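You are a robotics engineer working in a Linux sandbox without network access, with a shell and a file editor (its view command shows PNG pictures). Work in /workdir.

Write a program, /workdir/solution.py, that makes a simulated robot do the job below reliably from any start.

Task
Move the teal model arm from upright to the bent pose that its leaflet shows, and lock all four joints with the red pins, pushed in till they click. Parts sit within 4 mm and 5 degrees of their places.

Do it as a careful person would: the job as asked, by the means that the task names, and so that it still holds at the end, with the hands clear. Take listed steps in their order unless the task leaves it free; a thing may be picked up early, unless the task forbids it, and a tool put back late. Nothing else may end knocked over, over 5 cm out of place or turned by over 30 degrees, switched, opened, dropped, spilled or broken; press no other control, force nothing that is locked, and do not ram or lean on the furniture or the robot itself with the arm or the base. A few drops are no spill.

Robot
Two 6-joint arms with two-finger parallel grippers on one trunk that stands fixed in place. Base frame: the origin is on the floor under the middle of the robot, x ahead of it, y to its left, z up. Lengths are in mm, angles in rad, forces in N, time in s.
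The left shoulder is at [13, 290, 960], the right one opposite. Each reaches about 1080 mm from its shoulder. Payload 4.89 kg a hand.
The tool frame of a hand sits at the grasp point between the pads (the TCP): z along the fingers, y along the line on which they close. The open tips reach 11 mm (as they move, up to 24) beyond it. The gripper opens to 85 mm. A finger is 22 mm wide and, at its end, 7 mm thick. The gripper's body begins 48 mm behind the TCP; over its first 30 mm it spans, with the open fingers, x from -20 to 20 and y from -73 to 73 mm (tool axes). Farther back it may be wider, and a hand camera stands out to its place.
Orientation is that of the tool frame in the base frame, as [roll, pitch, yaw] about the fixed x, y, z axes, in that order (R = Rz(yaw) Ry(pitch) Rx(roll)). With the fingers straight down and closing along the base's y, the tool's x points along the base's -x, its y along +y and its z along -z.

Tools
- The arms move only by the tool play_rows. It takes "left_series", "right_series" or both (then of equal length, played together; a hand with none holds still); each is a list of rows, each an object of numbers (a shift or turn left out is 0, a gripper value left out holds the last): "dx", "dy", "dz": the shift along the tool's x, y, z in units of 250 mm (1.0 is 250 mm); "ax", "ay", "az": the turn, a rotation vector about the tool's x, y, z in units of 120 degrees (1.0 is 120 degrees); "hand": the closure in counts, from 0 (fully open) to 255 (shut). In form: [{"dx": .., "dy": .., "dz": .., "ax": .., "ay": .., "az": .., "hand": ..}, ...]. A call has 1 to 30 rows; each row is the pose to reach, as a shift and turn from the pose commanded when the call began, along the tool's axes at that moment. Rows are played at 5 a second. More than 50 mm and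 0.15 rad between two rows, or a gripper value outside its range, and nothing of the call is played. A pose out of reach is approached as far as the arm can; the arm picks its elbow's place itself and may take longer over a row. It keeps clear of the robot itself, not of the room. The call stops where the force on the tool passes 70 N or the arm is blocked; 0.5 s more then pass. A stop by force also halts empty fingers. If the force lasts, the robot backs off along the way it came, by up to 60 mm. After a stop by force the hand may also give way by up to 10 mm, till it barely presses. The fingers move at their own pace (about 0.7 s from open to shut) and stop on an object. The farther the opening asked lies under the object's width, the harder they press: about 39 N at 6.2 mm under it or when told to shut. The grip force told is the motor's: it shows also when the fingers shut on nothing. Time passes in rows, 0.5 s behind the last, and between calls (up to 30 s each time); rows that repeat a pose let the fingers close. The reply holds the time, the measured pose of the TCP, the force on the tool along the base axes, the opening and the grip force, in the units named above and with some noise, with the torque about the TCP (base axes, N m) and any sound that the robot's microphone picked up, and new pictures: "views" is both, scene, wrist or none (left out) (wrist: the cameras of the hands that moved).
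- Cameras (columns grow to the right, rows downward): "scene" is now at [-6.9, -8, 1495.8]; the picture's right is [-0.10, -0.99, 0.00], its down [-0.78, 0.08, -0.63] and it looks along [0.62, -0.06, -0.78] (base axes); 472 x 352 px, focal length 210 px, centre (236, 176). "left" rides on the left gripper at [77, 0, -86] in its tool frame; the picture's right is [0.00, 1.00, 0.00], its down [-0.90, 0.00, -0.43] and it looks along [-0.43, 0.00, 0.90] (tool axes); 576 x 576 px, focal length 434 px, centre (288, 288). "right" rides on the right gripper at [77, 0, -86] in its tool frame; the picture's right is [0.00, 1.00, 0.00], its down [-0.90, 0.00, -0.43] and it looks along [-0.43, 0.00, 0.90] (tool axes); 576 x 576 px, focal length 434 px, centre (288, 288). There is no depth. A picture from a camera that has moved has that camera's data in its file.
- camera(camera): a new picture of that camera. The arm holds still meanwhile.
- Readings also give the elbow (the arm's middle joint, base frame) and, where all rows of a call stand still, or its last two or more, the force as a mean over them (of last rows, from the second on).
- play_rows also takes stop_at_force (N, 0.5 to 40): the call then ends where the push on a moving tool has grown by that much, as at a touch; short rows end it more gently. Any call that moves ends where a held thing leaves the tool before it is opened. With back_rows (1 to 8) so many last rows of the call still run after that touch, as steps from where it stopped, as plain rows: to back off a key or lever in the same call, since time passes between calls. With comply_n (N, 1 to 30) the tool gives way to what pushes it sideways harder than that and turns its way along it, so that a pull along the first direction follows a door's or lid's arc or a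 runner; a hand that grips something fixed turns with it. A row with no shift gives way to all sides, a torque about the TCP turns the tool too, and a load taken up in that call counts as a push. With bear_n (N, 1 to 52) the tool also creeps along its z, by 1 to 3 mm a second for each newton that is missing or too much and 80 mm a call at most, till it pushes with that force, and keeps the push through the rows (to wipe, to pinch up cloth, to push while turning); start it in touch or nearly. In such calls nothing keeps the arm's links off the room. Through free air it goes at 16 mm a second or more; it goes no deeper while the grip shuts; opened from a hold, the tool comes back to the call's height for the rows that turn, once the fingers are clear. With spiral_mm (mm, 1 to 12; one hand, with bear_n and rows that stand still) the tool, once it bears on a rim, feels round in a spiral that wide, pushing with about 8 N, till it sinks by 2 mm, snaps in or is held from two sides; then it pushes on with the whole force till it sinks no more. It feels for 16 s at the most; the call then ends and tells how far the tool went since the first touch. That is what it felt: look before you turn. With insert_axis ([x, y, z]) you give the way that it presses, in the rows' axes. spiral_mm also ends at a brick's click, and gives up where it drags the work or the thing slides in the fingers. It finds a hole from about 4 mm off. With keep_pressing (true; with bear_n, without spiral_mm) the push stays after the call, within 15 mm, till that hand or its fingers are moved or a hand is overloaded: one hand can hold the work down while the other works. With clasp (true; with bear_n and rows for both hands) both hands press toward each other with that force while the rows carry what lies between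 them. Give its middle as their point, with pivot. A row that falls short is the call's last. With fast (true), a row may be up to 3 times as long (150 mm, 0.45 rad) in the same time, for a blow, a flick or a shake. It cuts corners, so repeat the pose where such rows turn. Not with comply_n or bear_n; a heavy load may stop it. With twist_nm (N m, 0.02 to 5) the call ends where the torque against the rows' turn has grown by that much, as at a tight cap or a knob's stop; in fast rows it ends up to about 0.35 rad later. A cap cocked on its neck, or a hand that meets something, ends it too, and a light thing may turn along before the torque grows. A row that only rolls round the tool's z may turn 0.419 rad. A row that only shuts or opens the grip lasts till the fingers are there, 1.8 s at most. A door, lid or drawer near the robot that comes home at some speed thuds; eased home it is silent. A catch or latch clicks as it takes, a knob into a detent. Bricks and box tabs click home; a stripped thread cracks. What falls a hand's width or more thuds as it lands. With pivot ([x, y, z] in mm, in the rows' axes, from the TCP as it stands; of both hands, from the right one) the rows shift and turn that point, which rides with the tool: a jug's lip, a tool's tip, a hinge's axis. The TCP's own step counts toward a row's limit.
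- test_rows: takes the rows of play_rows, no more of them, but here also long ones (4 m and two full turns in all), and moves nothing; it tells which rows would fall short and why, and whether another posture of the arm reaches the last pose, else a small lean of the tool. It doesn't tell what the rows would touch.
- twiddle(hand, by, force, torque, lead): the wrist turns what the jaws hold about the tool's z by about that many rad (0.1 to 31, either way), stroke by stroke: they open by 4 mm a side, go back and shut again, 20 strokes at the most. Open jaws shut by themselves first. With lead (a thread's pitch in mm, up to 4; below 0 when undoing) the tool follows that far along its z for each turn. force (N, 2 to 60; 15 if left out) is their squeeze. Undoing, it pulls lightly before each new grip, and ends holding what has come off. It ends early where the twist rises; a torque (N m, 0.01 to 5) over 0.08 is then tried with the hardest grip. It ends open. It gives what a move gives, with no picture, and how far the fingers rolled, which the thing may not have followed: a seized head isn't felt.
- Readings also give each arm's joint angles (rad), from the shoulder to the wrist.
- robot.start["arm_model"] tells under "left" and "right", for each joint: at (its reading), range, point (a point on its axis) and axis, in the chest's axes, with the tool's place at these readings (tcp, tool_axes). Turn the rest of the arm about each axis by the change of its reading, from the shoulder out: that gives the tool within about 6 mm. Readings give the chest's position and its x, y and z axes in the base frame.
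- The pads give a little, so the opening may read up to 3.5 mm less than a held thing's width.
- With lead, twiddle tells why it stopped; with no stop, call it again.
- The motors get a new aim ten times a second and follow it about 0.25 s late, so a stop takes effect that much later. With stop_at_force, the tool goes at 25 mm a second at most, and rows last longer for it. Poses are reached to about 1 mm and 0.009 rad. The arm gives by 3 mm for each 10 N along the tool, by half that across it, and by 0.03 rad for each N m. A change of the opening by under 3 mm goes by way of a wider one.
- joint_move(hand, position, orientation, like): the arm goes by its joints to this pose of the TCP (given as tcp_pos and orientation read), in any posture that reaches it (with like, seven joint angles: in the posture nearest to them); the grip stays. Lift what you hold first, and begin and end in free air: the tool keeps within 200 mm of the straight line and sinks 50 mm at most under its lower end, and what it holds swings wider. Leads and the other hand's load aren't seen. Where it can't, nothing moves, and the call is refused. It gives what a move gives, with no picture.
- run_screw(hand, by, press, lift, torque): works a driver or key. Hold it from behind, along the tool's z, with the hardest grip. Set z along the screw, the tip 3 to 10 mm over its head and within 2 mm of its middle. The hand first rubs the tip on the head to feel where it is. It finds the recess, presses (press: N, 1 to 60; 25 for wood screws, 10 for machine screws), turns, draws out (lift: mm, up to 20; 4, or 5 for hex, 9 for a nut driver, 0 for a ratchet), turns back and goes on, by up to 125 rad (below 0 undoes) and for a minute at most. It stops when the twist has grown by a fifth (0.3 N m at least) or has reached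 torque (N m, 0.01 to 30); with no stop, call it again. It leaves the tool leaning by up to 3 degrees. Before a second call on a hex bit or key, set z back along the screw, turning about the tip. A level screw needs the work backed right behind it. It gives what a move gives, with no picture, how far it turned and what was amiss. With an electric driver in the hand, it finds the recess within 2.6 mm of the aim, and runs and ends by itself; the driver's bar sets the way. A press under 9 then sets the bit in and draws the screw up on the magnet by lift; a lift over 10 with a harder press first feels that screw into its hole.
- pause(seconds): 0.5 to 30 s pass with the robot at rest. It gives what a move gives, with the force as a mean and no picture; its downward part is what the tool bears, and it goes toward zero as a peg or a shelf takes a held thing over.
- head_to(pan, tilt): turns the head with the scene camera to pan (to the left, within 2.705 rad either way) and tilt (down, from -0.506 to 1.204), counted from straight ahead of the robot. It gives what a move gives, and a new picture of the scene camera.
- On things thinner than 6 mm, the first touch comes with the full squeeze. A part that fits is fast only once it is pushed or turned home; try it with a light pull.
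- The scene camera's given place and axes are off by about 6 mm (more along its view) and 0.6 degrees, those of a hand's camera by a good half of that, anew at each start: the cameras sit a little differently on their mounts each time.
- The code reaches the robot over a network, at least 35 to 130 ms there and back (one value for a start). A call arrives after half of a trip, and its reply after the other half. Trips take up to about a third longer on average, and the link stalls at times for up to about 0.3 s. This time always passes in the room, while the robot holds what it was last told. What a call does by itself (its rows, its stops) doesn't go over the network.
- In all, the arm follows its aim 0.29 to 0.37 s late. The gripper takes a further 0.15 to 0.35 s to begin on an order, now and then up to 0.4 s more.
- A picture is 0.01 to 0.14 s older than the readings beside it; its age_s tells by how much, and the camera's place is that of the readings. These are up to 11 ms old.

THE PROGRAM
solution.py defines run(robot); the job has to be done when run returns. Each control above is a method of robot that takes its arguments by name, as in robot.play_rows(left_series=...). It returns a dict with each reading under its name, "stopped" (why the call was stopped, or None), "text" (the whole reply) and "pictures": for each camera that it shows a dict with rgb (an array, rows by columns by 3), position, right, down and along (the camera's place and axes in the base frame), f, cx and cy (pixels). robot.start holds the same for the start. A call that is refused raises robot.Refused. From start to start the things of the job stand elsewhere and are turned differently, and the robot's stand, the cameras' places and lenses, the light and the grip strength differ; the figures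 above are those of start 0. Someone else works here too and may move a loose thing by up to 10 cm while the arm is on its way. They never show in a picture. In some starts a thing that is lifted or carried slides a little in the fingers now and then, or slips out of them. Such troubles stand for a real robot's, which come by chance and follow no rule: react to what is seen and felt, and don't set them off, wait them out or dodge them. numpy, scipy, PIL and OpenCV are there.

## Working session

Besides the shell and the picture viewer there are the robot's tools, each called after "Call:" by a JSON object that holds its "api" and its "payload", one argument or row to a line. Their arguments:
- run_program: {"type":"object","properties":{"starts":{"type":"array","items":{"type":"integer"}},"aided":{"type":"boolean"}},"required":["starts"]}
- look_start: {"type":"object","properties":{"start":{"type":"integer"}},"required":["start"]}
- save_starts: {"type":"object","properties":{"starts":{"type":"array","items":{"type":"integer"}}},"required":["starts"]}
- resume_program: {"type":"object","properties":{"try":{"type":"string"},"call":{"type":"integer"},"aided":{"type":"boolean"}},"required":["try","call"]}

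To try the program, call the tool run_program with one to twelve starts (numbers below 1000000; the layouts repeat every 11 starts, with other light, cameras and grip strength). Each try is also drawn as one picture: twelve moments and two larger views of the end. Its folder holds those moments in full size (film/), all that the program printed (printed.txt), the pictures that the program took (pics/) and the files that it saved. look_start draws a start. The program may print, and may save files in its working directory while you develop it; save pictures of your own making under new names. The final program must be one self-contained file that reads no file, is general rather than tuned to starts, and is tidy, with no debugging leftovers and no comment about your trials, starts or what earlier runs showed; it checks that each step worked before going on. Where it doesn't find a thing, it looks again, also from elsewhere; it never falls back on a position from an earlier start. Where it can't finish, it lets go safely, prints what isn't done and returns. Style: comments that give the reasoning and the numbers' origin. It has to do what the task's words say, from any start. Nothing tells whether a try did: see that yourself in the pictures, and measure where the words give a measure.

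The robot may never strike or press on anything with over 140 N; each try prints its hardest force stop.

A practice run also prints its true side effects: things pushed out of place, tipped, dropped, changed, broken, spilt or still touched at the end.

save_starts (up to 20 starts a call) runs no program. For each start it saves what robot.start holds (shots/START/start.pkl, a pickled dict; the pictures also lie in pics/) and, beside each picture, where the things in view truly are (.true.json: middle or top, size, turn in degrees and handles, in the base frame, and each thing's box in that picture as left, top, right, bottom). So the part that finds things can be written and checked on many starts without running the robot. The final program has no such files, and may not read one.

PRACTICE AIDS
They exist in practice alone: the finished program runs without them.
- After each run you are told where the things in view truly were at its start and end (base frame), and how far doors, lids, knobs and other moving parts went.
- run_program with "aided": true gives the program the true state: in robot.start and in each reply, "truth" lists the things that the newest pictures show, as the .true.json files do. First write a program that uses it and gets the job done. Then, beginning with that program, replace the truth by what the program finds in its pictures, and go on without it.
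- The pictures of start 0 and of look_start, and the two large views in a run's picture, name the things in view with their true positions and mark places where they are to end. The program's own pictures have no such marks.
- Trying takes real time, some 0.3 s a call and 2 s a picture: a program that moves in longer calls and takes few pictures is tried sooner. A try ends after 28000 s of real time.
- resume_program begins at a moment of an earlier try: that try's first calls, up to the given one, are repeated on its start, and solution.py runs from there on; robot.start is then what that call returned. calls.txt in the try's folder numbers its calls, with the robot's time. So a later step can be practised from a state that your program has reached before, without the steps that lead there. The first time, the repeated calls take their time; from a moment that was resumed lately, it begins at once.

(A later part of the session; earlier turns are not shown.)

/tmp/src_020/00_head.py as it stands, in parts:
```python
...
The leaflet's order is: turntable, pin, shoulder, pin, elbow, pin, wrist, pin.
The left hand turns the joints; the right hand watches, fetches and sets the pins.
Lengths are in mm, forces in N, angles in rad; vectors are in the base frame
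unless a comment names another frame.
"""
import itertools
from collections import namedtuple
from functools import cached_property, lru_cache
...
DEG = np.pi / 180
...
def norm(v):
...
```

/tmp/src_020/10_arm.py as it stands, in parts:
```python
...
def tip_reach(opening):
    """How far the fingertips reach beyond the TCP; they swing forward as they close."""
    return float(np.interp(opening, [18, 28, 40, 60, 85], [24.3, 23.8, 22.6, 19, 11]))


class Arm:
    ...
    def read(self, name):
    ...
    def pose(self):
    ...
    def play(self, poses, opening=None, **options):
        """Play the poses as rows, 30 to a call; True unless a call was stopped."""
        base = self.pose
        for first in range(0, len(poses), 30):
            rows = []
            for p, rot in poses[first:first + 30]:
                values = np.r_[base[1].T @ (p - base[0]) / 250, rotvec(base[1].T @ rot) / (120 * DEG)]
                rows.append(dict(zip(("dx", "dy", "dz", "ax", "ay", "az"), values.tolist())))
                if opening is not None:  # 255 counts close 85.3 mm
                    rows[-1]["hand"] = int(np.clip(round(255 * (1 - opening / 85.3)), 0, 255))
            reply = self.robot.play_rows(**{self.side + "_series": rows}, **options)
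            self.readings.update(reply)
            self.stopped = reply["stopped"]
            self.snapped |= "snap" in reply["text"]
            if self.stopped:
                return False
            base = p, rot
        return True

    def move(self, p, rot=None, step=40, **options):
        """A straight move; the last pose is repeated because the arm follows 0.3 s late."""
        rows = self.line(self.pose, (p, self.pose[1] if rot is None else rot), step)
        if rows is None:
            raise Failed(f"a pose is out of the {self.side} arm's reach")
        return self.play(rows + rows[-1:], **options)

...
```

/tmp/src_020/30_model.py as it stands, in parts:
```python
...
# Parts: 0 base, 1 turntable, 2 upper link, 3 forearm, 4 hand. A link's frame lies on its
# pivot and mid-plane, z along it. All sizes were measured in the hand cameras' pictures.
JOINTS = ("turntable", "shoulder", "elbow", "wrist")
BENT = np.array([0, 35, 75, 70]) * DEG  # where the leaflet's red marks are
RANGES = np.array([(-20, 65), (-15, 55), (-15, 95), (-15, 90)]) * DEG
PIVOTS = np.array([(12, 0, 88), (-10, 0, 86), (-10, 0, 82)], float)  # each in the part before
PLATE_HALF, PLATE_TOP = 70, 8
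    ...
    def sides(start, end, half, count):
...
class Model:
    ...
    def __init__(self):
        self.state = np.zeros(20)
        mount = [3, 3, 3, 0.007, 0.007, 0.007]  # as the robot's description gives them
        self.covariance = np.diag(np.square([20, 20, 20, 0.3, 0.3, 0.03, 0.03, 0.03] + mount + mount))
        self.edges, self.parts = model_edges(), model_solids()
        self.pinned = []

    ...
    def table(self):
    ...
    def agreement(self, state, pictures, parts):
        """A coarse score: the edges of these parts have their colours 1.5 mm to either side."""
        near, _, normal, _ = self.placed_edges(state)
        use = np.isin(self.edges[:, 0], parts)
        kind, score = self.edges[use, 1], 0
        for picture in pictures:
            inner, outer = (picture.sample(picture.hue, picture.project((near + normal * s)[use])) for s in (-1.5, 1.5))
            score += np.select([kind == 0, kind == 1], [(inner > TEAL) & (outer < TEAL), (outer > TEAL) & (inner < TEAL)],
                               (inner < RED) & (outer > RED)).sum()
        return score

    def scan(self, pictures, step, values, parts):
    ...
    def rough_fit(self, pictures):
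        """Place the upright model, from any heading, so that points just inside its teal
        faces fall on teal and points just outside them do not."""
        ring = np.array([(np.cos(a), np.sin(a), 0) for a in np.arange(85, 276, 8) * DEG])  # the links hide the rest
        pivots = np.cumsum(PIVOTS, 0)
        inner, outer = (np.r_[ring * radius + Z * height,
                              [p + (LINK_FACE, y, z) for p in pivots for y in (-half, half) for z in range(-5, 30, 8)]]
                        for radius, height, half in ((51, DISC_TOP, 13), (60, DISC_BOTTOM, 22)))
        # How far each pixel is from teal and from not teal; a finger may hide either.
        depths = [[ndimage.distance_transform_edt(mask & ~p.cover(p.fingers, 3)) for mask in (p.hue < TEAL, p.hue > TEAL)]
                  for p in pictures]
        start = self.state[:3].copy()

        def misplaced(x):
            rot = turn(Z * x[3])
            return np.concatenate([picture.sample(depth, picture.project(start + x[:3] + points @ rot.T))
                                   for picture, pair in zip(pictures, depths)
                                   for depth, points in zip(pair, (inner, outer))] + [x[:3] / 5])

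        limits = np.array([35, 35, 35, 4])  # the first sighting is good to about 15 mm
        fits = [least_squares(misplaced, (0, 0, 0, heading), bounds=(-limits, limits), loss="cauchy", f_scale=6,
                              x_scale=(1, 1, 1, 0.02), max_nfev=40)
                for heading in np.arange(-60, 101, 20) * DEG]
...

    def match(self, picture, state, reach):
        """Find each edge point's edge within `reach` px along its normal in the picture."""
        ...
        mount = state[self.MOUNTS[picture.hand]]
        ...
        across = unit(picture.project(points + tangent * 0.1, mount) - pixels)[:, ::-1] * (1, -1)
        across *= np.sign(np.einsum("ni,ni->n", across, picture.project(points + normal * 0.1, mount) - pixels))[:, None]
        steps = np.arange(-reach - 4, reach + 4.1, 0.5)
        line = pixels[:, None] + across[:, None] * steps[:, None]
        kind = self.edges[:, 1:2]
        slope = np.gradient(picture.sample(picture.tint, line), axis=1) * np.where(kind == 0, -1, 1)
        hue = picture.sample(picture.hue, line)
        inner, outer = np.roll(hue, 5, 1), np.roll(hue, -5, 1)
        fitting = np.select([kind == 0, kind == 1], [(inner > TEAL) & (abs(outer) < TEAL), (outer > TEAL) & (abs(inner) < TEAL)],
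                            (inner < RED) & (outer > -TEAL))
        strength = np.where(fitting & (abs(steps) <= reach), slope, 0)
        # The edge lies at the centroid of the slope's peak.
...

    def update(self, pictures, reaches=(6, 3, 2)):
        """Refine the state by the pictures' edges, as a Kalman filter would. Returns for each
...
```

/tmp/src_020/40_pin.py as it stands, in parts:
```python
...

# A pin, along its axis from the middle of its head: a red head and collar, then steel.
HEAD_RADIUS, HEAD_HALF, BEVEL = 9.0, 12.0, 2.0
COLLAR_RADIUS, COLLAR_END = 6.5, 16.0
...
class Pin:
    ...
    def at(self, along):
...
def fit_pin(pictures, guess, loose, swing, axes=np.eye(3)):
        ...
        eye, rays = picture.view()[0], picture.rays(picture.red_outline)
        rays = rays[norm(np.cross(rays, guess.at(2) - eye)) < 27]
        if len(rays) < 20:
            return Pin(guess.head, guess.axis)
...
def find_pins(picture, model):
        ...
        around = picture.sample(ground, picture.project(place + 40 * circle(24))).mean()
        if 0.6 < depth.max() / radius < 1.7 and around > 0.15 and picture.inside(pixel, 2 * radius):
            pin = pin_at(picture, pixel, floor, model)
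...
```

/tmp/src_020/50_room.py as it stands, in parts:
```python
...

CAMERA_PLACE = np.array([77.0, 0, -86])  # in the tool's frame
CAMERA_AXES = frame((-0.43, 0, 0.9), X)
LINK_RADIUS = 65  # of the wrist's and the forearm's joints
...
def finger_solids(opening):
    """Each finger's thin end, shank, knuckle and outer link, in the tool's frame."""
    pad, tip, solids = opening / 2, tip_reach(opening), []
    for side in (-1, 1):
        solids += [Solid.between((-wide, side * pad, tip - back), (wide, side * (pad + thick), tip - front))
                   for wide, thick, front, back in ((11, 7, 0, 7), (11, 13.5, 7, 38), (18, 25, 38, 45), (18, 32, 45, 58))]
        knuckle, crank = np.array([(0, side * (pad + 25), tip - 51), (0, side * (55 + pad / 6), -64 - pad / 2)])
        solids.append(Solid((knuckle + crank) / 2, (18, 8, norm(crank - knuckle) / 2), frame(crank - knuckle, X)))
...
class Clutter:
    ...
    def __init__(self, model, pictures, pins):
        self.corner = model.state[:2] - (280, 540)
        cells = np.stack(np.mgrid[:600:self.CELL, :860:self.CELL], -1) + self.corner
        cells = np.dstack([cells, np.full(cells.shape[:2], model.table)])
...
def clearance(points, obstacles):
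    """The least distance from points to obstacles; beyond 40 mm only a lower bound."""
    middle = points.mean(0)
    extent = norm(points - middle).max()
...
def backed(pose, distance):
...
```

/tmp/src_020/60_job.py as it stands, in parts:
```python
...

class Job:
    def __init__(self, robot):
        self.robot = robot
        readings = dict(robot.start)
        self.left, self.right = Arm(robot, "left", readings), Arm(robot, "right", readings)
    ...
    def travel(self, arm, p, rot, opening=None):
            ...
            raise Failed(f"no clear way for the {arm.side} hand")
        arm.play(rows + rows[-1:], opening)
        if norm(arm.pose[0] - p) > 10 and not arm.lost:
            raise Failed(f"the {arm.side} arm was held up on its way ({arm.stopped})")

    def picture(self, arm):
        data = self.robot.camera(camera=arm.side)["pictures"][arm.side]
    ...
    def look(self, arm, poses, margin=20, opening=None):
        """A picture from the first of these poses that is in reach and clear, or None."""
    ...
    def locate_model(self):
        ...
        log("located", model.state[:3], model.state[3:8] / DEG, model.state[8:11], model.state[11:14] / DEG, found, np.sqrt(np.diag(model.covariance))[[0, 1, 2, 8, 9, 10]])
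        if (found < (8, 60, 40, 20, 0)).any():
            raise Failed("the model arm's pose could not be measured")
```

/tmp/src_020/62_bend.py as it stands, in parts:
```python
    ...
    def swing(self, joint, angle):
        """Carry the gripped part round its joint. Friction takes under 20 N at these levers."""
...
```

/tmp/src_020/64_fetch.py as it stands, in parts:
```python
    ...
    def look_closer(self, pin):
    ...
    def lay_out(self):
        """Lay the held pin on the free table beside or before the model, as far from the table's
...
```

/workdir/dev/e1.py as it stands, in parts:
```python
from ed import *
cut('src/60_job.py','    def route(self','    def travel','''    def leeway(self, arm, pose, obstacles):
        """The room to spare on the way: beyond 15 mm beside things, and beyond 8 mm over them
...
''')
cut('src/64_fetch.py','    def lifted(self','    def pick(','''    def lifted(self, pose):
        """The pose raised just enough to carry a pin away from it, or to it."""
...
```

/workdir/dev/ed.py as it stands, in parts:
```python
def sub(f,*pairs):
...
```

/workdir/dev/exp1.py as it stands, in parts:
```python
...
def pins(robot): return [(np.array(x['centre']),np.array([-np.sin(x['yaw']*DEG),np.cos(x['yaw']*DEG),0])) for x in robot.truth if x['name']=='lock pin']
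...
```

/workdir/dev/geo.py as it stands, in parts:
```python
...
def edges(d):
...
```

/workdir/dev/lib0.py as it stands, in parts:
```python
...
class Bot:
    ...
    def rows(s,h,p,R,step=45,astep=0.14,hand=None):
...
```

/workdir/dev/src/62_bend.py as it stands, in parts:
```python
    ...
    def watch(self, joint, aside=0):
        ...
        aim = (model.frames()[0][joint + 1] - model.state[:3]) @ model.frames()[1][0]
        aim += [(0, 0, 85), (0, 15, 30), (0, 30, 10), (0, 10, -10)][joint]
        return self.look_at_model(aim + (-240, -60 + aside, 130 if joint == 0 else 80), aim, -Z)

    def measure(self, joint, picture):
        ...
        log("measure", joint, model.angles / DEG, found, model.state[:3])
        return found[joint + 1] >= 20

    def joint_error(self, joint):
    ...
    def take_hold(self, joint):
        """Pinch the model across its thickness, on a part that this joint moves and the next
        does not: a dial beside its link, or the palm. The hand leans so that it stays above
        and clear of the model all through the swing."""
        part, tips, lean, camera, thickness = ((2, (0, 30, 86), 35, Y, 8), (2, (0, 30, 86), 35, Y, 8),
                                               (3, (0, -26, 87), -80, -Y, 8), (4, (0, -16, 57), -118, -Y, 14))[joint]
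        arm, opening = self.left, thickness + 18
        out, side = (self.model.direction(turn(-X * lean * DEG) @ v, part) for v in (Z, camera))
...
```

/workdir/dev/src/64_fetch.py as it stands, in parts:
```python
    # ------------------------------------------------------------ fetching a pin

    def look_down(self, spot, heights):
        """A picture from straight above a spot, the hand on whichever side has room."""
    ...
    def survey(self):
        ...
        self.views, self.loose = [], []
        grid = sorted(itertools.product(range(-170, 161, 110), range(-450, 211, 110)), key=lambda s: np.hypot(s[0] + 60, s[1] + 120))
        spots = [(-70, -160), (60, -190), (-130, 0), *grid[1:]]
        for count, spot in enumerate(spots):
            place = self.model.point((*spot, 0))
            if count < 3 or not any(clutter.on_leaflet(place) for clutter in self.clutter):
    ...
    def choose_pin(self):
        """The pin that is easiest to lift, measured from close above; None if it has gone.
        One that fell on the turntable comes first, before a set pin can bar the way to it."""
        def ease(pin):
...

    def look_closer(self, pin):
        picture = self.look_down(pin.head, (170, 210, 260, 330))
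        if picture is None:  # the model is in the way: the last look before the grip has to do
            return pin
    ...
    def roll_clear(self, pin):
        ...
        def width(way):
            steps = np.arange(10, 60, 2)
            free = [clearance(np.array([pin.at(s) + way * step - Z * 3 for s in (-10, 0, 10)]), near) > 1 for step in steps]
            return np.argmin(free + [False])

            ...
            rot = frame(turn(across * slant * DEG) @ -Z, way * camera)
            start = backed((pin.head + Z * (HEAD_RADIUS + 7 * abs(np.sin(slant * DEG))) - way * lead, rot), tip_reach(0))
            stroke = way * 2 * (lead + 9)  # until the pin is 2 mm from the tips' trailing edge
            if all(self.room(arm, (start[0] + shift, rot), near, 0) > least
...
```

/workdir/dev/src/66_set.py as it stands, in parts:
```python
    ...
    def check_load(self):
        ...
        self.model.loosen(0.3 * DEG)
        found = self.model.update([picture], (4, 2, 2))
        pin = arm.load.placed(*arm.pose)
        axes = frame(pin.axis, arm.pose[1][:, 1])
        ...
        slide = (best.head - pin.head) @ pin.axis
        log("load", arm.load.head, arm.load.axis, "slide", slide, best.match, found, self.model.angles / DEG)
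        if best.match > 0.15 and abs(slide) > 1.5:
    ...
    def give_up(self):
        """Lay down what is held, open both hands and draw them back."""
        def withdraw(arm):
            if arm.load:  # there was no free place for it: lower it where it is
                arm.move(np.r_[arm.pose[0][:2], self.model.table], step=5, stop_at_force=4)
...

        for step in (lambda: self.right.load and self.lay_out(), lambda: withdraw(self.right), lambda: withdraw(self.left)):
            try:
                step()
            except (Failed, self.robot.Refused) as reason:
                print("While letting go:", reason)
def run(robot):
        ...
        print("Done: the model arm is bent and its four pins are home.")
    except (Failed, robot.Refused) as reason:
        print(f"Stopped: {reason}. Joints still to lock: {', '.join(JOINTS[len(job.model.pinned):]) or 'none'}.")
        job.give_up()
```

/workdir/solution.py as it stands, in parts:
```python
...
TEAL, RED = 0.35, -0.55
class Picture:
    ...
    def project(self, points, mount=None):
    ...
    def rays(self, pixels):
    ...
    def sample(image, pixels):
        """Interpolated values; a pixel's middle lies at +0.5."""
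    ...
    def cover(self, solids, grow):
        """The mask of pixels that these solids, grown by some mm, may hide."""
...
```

```bash
cd /workdir/dev; cat > e2.py <<'E'
from ed import *
sub('src/00_head.py',
('''The left hand turns the joints; the right hand watches, fetches and sets the pins.
''','''The left hand turns the joints; the right hand watches, fetches and sets the pins.
There is no depth, so places come from fitting the known shapes of the model and of a
pin to the outlines in the hand cameras' pictures. Every way is checked against the
model, the other arm and whatever else the pictures show on the table.

'''))
sub('src/10_arm.py',
('''    """How far the fingertips reach beyond the TCP; they swing forward as they close."""
''','''    """How far the fingertips reach beyond the TCP: 11 mm when open, swinging out to 24."""
'''),
('''            for p, rot in poses[first:first + 30]:
''','''            for p, rot in poses[first:first + 30]:  # a row counts in 250 mm and in 120 degrees
'''),
('''        """A straight move; the last pose is repeated because the arm follows 0.3 s late."""
''','''        """A straight move in rows of at most `step` mm (50 are allowed). The last row is
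        repeated because the arm follows 0.3 s late."""
'''))
sub('src/30_model.py',
('''            inner, outer = (picture.sample(picture.hue, picture.project((near + normal * s)[use])) for s in (-1.5, 1.5))
            score += np.select([kind == 0, kind == 1], [(inner > TEAL) & (outer < TEAL), (outer > TEAL) & (inner < TEAL)],
                               (inner < RED) & (outer > RED)).sum()
''','''            inner, outer = (picture.sample(picture.hue, picture.project((near + normal * s)[use]))
                            for s in (-1.5, 1.5))
            score += np.choose(kind, [(inner > TEAL) & (outer < TEAL), (outer > TEAL) & (inner < TEAL),
                                      (inner < RED) & (outer > RED)]).sum()
'''),
('''        kind, score = self.edges[use, 1], 0
''','''        kind, score = self.edges[use, 1].astype(int), 0
'''),
('''        depths = [[ndimage.distance_transform_edt(mask & ~p.cover(p.fingers, 3)) for mask in (p.hue < TEAL, p.hue > TEAL)]
                  for p in pictures]
''','''        depths = [[ndimage.distance_transform_edt(mask & ~p.cover(p.fingers, 3))
                   for mask in (p.hue < TEAL, p.hue > TEAL)] for p in pictures]
'''),
('''        across *= np.sign(np.einsum("ni,ni->n", across, picture.project(points + normal * 0.1, mount) - pixels))[:, None]
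''','''        outward = picture.project(points + normal * 0.1, mount) - pixels
        across *= np.sign(np.einsum("ni,ni->n", across, outward))[:, None]
'''),
('''        kind = self.edges[:, 1:2]
''','''        kind = self.edges[:, 1:2].astype(int)
'''),
('''        inner, outer = np.roll(hue, 5, 1), np.roll(hue, -5, 1)
        fitting = np.select([kind == 0, kind == 1], [(inner > TEAL) & (abs(outer) < TEAL), (outer > TEAL) & (abs(inner) < TEAL)],
                            (inner < RED) & (outer > -TEAL))
''','''        inner, outer = np.roll(hue, 5, 1), np.roll(hue, -5, 1)  # 2.5 px to each side, past the blur
        fitting = np.choose(kind, [(inner > TEAL) & (abs(outer) < TEAL), (outer > TEAL) & (abs(inner) < TEAL),
                                   (inner < RED) & (outer > -TEAL)])
'''),
('''        self.covariance = np.diag(np.square([20, 20, 20, 0.3, 0.3, 0.03, 0.03, 0.03] + mount + mount))
''','''        # At first the place and the headings are only rough, and the links are upright.
        self.covariance = np.diag(np.square([20, 20, 20, 0.3, 0.3, 0.03, 0.03, 0.03] + mount + mount))
'''),
('''# pivot and mid-plane, z along it. All sizes were measured in the hand cameras' pictures.
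''','''# pivot and mid-plane, z along it. The sizes are the product's, as measured in close-ups.
'''),
('''RANGES = np.array([(-20, 65), (-15, 55), (-15, 95), (-15, 90)]) * DEG
''','''RANGES = np.array([(-20, 65), (-15, 55), (-15, 95), (-15, 90)]) * DEG  # from stop to stop
'''))
sub('src/40_pin.py',
('''# A pin, along its axis from the middle of its head: a red head and collar, then steel.
''','''# A pin, measured along its axis from the middle of its head: red head and collar, then steel.
'''),
('''        rays = rays[norm(np.cross(rays, guess.at(2) - eye)) < 27]
''','''        rays = rays[norm(np.cross(rays, guess.at(2) - eye)) < 27]  # the red part's 17 mm, and 10 of doubt
'''),
('''        if 0.6 < depth.max() / radius < 1.7 and''','''        # A head is about as wide as the distance says; the red marks are a fifth of that.
        if 0.6 < depth.max() / radius < 1.7 and'''))
sub('src/50_room.py',
('''CAMERA_PLACE = np.array([77.0, 0, -86])  # in the tool's frame
''','''# The hand's sizes follow the robot's description; what it leaves open is rounded up.
CAMERA_PLACE = np.array([77.0, 0, -86])  # in the tool's frame
'''),
('''    pad, tip, solids = opening / 2, tip_reach(opening), []
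''','''    pad, tip, solids = opening / 2, tip_reach(opening), []
    sections = (11, 7, 0, 7), (11, 13.5, 7, 38), (18, 25, 38, 45), (18, 32, 45, 58)
'''),
('''                   for wide, thick, front, back in ((11, 7, 0, 7), (11, 13.5, 7, 38), (18, 25, 38, 45), (18, 32, 45, 58))]
''','''                   for wide, thick, front, back in sections]
'''),
('''        self.corner = model.state[:2] - (280, 540)
''','''        # The grid of 600 by 860 mm covers the survey's spots with 90 mm to spare.
        self.corner = model.state[:2] - (280, 540)
'''),
('''    """The least distance from points to obstacles; beyond 40 mm only a lower bound."""
''','''    """The least distance from points to obstacles; for far ones only a lower bound."""
'''))
sub('src/60_job.py',
('''class Job:
''','''class Job:
    """The steps of the job, and what is known of the table so far."""

'''),
('''        arm.play(rows + rows[-1:], opening)
        if norm(arm.pose[0] - p) > 10 and not arm.lost:
''','''        arm.play(rows + rows[-1:], opening)
        if arm.lost and not arm.load:  # a slip that the opening has shown already still stops one call
            self.travel(arm, p, rot, opening)
        elif norm(arm.pose[0] - p) > 10 and not arm.lost:
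'''),
('''        if (found < (8, 60, 40, 20, 0)).any():
''','''        if (found < (8, 60, 40, 20, 0)).any():  # at least a picture's worth of the lower parts' edges
'''))
sub('src/62_bend.py',
('''        aim += [(0, 0, 85), (0, 15, 30), (0, 30, 10), (0, 10, -10)][joint]
''','''        aim += [(0, 0, 85), (0, 15, 30), (0, 30, 10), (0, 10, -10)][joint]  # the middle of the swing
'''),
('''        return found[joint + 1] >= 20
''','''        return found[joint + 1] >= 20  # a quarter of its edge points
'''),
('''        part, tips, lean, camera, thickness = ((2, (0, 30, 86), 35, Y, 8), (2, (0, 30, 86), 35, Y, 8),
                                               (3, (0, -26, 87), -80, -Y, 8), (4, (0, -16, 57), -118, -Y, 14))[joint]
''','''        part, tips, lean, camera, thickness = HOLDS[joint]
'''),
('''        """Pinch the model across its thickness, on a part that this joint moves and the next
        does not: a dial beside its link, or the palm. The hand leans so that it stays above
        and clear of the model all through the swing."""
''','''        """Pinch the model across its thickness, on a part that this joint moves and the next
        does not. True if the opening shows that part between the pads."""
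'''))
sub('src/60_job.py',
('''class Job:
''','''# Where the left hand takes hold for each joint: a dial beside its link, or the palm. Each row:
# the part; the fingertips' place in it; the hand's lean in degrees, which keeps it above and
# clear of the model all through the swing; the camera's side; the thickness between the pads.
HOLDS = ((2, (0, 30, 86), 35, Y, 8),
         (2, (0, 30, 86), 35, Y, 8),
         (3, (0, -26, 87), -80, -Y, 8),
         (4, (0, -16, 57), -118, -Y, 14))


class Job:
'''))
sub('src/64_fetch.py',
('''    # ------------------------------------------------------------ fetching a pin
''','''
    # ------------------------------------------------------------ fetching a pin
'''),
('''        grid = sorted(itertools.product(range(-170, 161, 110), range(-450, 211, 110)), key=lambda s: np.hypot(s[0] + 60, s[1] + 120))
        spots = [(-70, -160), (60, -190), (-130, 0), *grid[1:]]
        for count, spot in enumerate(spots):
''','''        # From 290 mm a picture spans 380 mm, so at steps of 110 mm each place is seen from several sides.
        grid = sorted(itertools.product(range(-170, 161, 110), range(-450, 211, 110)),
                      key=lambda spot: np.hypot(spot[0] + 60, spot[1] + 120))
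        for count, spot in enumerate([(-70, -160), (60, -190), (-130, 0), *grid[1:]]):
'''),
('''            steps = np.arange(10, 60, 2)
            free = [clearance(np.array([pin.at(s) + way * step - Z * 3 for s in (-10, 0, 10)]), near) > 1 for step in steps]
''','''            head = np.array([pin.at(along) - Z * 3 for along in (-10, 0, 10)])
            free = [clearance(head + way * step, near) > 1 for step in range(10, 60, 2)]
'''),
('''            start = backed((pin.head + Z * (HEAD_RADIUS + 7 * abs(np.sin(slant * DEG))) - way * lead, rot), tip_reach(0))
''','''            tips = pin.head + Z * (HEAD_RADIUS + 7 * abs(np.sin(slant * DEG))) - way * lead  # they are 7 mm thick
            start = backed((tips, rot), tip_reach(0))
'''),
('''    def look_closer(self, pin):
''','''    def look_closer(self, pin):
        """The pin as measured from close above; None if it is not there."""
'''),
('''        """The pin that is easiest to lift, measured from close above; None if it has gone.
        One that''','''        """The pin that is easiest to lift, or None if it has gone by the time of the close look.
        One that'''))
sub('src/66_set.py',
('''        found = self.model.update([picture], (4, 2, 2))
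''','''        self.model.update([picture], (4, 2, 2))
'''),
('best.match, found, self','best.match, self'),
('''        def withdraw(arm):
''','''        def put_down(arm):
            if arm.load:
                self.lay_out()

        def withdraw(arm):
'''),
('''        for step in (lambda: self.right.load and self.lay_out(), lambda: withdraw(self.right), lambda: withdraw(self.left)):
            try:
                step()
''','''        for step, arm in ((put_down, self.right), (withdraw, self.right), (withdraw, self.left)):
            try:
                step(arm)
'''),
('''    except (Failed, robot.Refused) as reason:
        print(f"Stopped: {reason}. Joints still to lock: {', '.join(JOINTS[len(job.model.pinned):]) or 'none'}.")
''','''    except (Failed, robot.Refused, np.linalg.LinAlgError) as reason:
        unlocked = ", ".join(JOINTS[len(job.model.pinned):]) or "none"
        print(f"Stopped: {reason}. Joints still to lock: {unlocked}.")
'''))
E
python e2.py
cat > final.py <<'E'
import glob,re,ast,builtins
s=''.join(open(f).read() for f in sorted(glob.glob('/workdir/dev/src/*.py')))
s=''.join(l for l in s.splitlines(True) if not re.match(r'\s*log\(',l)).rstrip('\n')+'\n'
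open('/workdir/solution.py','w').write(s); t=ast.parse(s)
print(len(s.splitlines()),'lines; long:',[i+1 for i,l in enumerate(s.splitlines()) if len(l)>120],'log' in re.findall(r'\w+',s))
loads={n.id for n in ast.walk(t) if isinstance(n,ast.Name) and isinstance(n.ctx,ast.Load)}|{n.attr for n in ast.walk(t) if isinstance(n,ast.Attribute) and isinstance(n.ctx,ast.Load)}
for n in ast.walk(t):
    if isinstance(n,(ast.FunctionDef,ast.ClassDef)) and n.name not in loads and n.name not in('run','__init__'): print('unused def',n.name)
    if isinstance(n,ast.Attribute) and isinstance(n.ctx,ast.Store) and n.attr not in loads: print('unused attr',n.attr)
    if isinstance(n,ast.Name) and isinstance(n.ctx,ast.Store) and n.id not in loads and n.id!='_': print('unused name',n.id)
    if isinstance(n,ast.FunctionDef):
        L={m.id for m in ast.walk(n) if isinstance(m,ast.Name) and isinstance(m.ctx,ast.Load)}
        for m in ast.walk(n):
            if isinstance(m,ast.Name) and isinstance(m.ctx,ast.Store) and m.id not in L and m.id!='_': print('unused local',n.name,m.id)
            if isinstance(m,ast.arg) and m.arg not in L and m.arg not in('self','cls'): print('unused arg',n.name,m.arg)
for m in re.finditer(r'\n\n\n\n|[ \t]+\n',s): print('blank',s[:m.start()].count('\n'))
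E
python final.py; grep -n -i -E "trial|start [0-9]|earlier run|truth|open\(" ../solution.py; cd /workdir/dev; timeout 500 python mock.py 1
```

```text
1543 lines; long: [] False
blank 728
Done: the model arm is bent and its four pins are home.
1 home [0, 1, 2, 3] q [ 0.18 34.86 74.84 69.89] t 402 real 133 {'l model': (1.9, 'swing<bend3'), 'r model': (0.5, 'grip<lock3'), 'r holder': (3.3, 'grip<pick3'), 'r table': (-2.0, 'grip<pick3'), 'r pins': (11.4, 'grip<lock4'), 'off0': 0.2, 'off1': 0.6, 'off2': 0.9, 'off3': 0.6}
```

```bash
cd /workdir/dev; sed -n 724,736p ../solution.py | cat -A | cut -c1-100; tail -c 60 src/40_pin.py | cat -A
```

```text
            pin = pin_at(picture, pixel, floor, model)$
            if pin.match > 0.45 and all(norm(pin.head - other.head) > 14 for other in pins):$
                pins.append(pin)$
                depth[picture.cover(pin.solids(), 1)] = 0$
        cv2.circle(depth, (int(col), int(row)), int(depth[row, col] + 4), 0, -1)$
    return pins$
$
$
$
# ---------------------------------------------------------------- keeping clear$
$
# The hand's sizes follow the robot's description; what it leaves open is rounded up.$
CAMERA_PLACE = np.array([77.0, 0, -86])  # in the tool's frame$
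t(row)), int(depth[row, col] + 4), 0, -1)$
    return pins$
$
$
```

```bash
cd /workdir/dev; python - <<'E'
f='src/40_pin.py'; s=open(f).read().rstrip('\n')+'\n\n'; open(f,'w').write(s)
E
python final.py; python -m py_compile ../solution.py; cp ../solution.py /tmp/final_a.py; grep -n -B2 -A1 '# -----' ../solution.py | cut -c1-70 | head -70
```

```text
1542 lines; long: [] False
58-
59-
60:# ---------------------------------------------------------------- 
61-
--
198-
199-
200:# ----------------------------------------------------------------
201-
--
336-
337-
338:# ----------------------------------------------------------------
339-
--
585-
586-
587:# ----------------------------------------------------------------
588-
--
730-
731-
732:# ----------------------------------------------------------------
733-
--
913-
914-
915:# ----------------------------------------------------------------
916-
--
938-        self.failed_grips = []
939-
940:    # ------------------------------------------------------------
941-
--
1038-        self.travel(self.left, np.array([470.0, 350, 1080]), fram
1039-
1040:    # -----------------------------------------------------------
1041-
--
1082-            raise Failed("the model arm's pose could not be measu
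1083-
1084:    # -----------------------------------------------------------
1085-
--
1155-
1156-
1157:    # -----------------------------------------------------------
1158-
--
1369-        raise Failed("no pin could be picked up")
1370-
1371:    # -----------------------------------------------------------
1372-
--
1486-        raise Failed(f"the {JOINTS[joint]}'s pin did not go home"
1487-
1488:    # -----------------------------------------------------------
1489-
```

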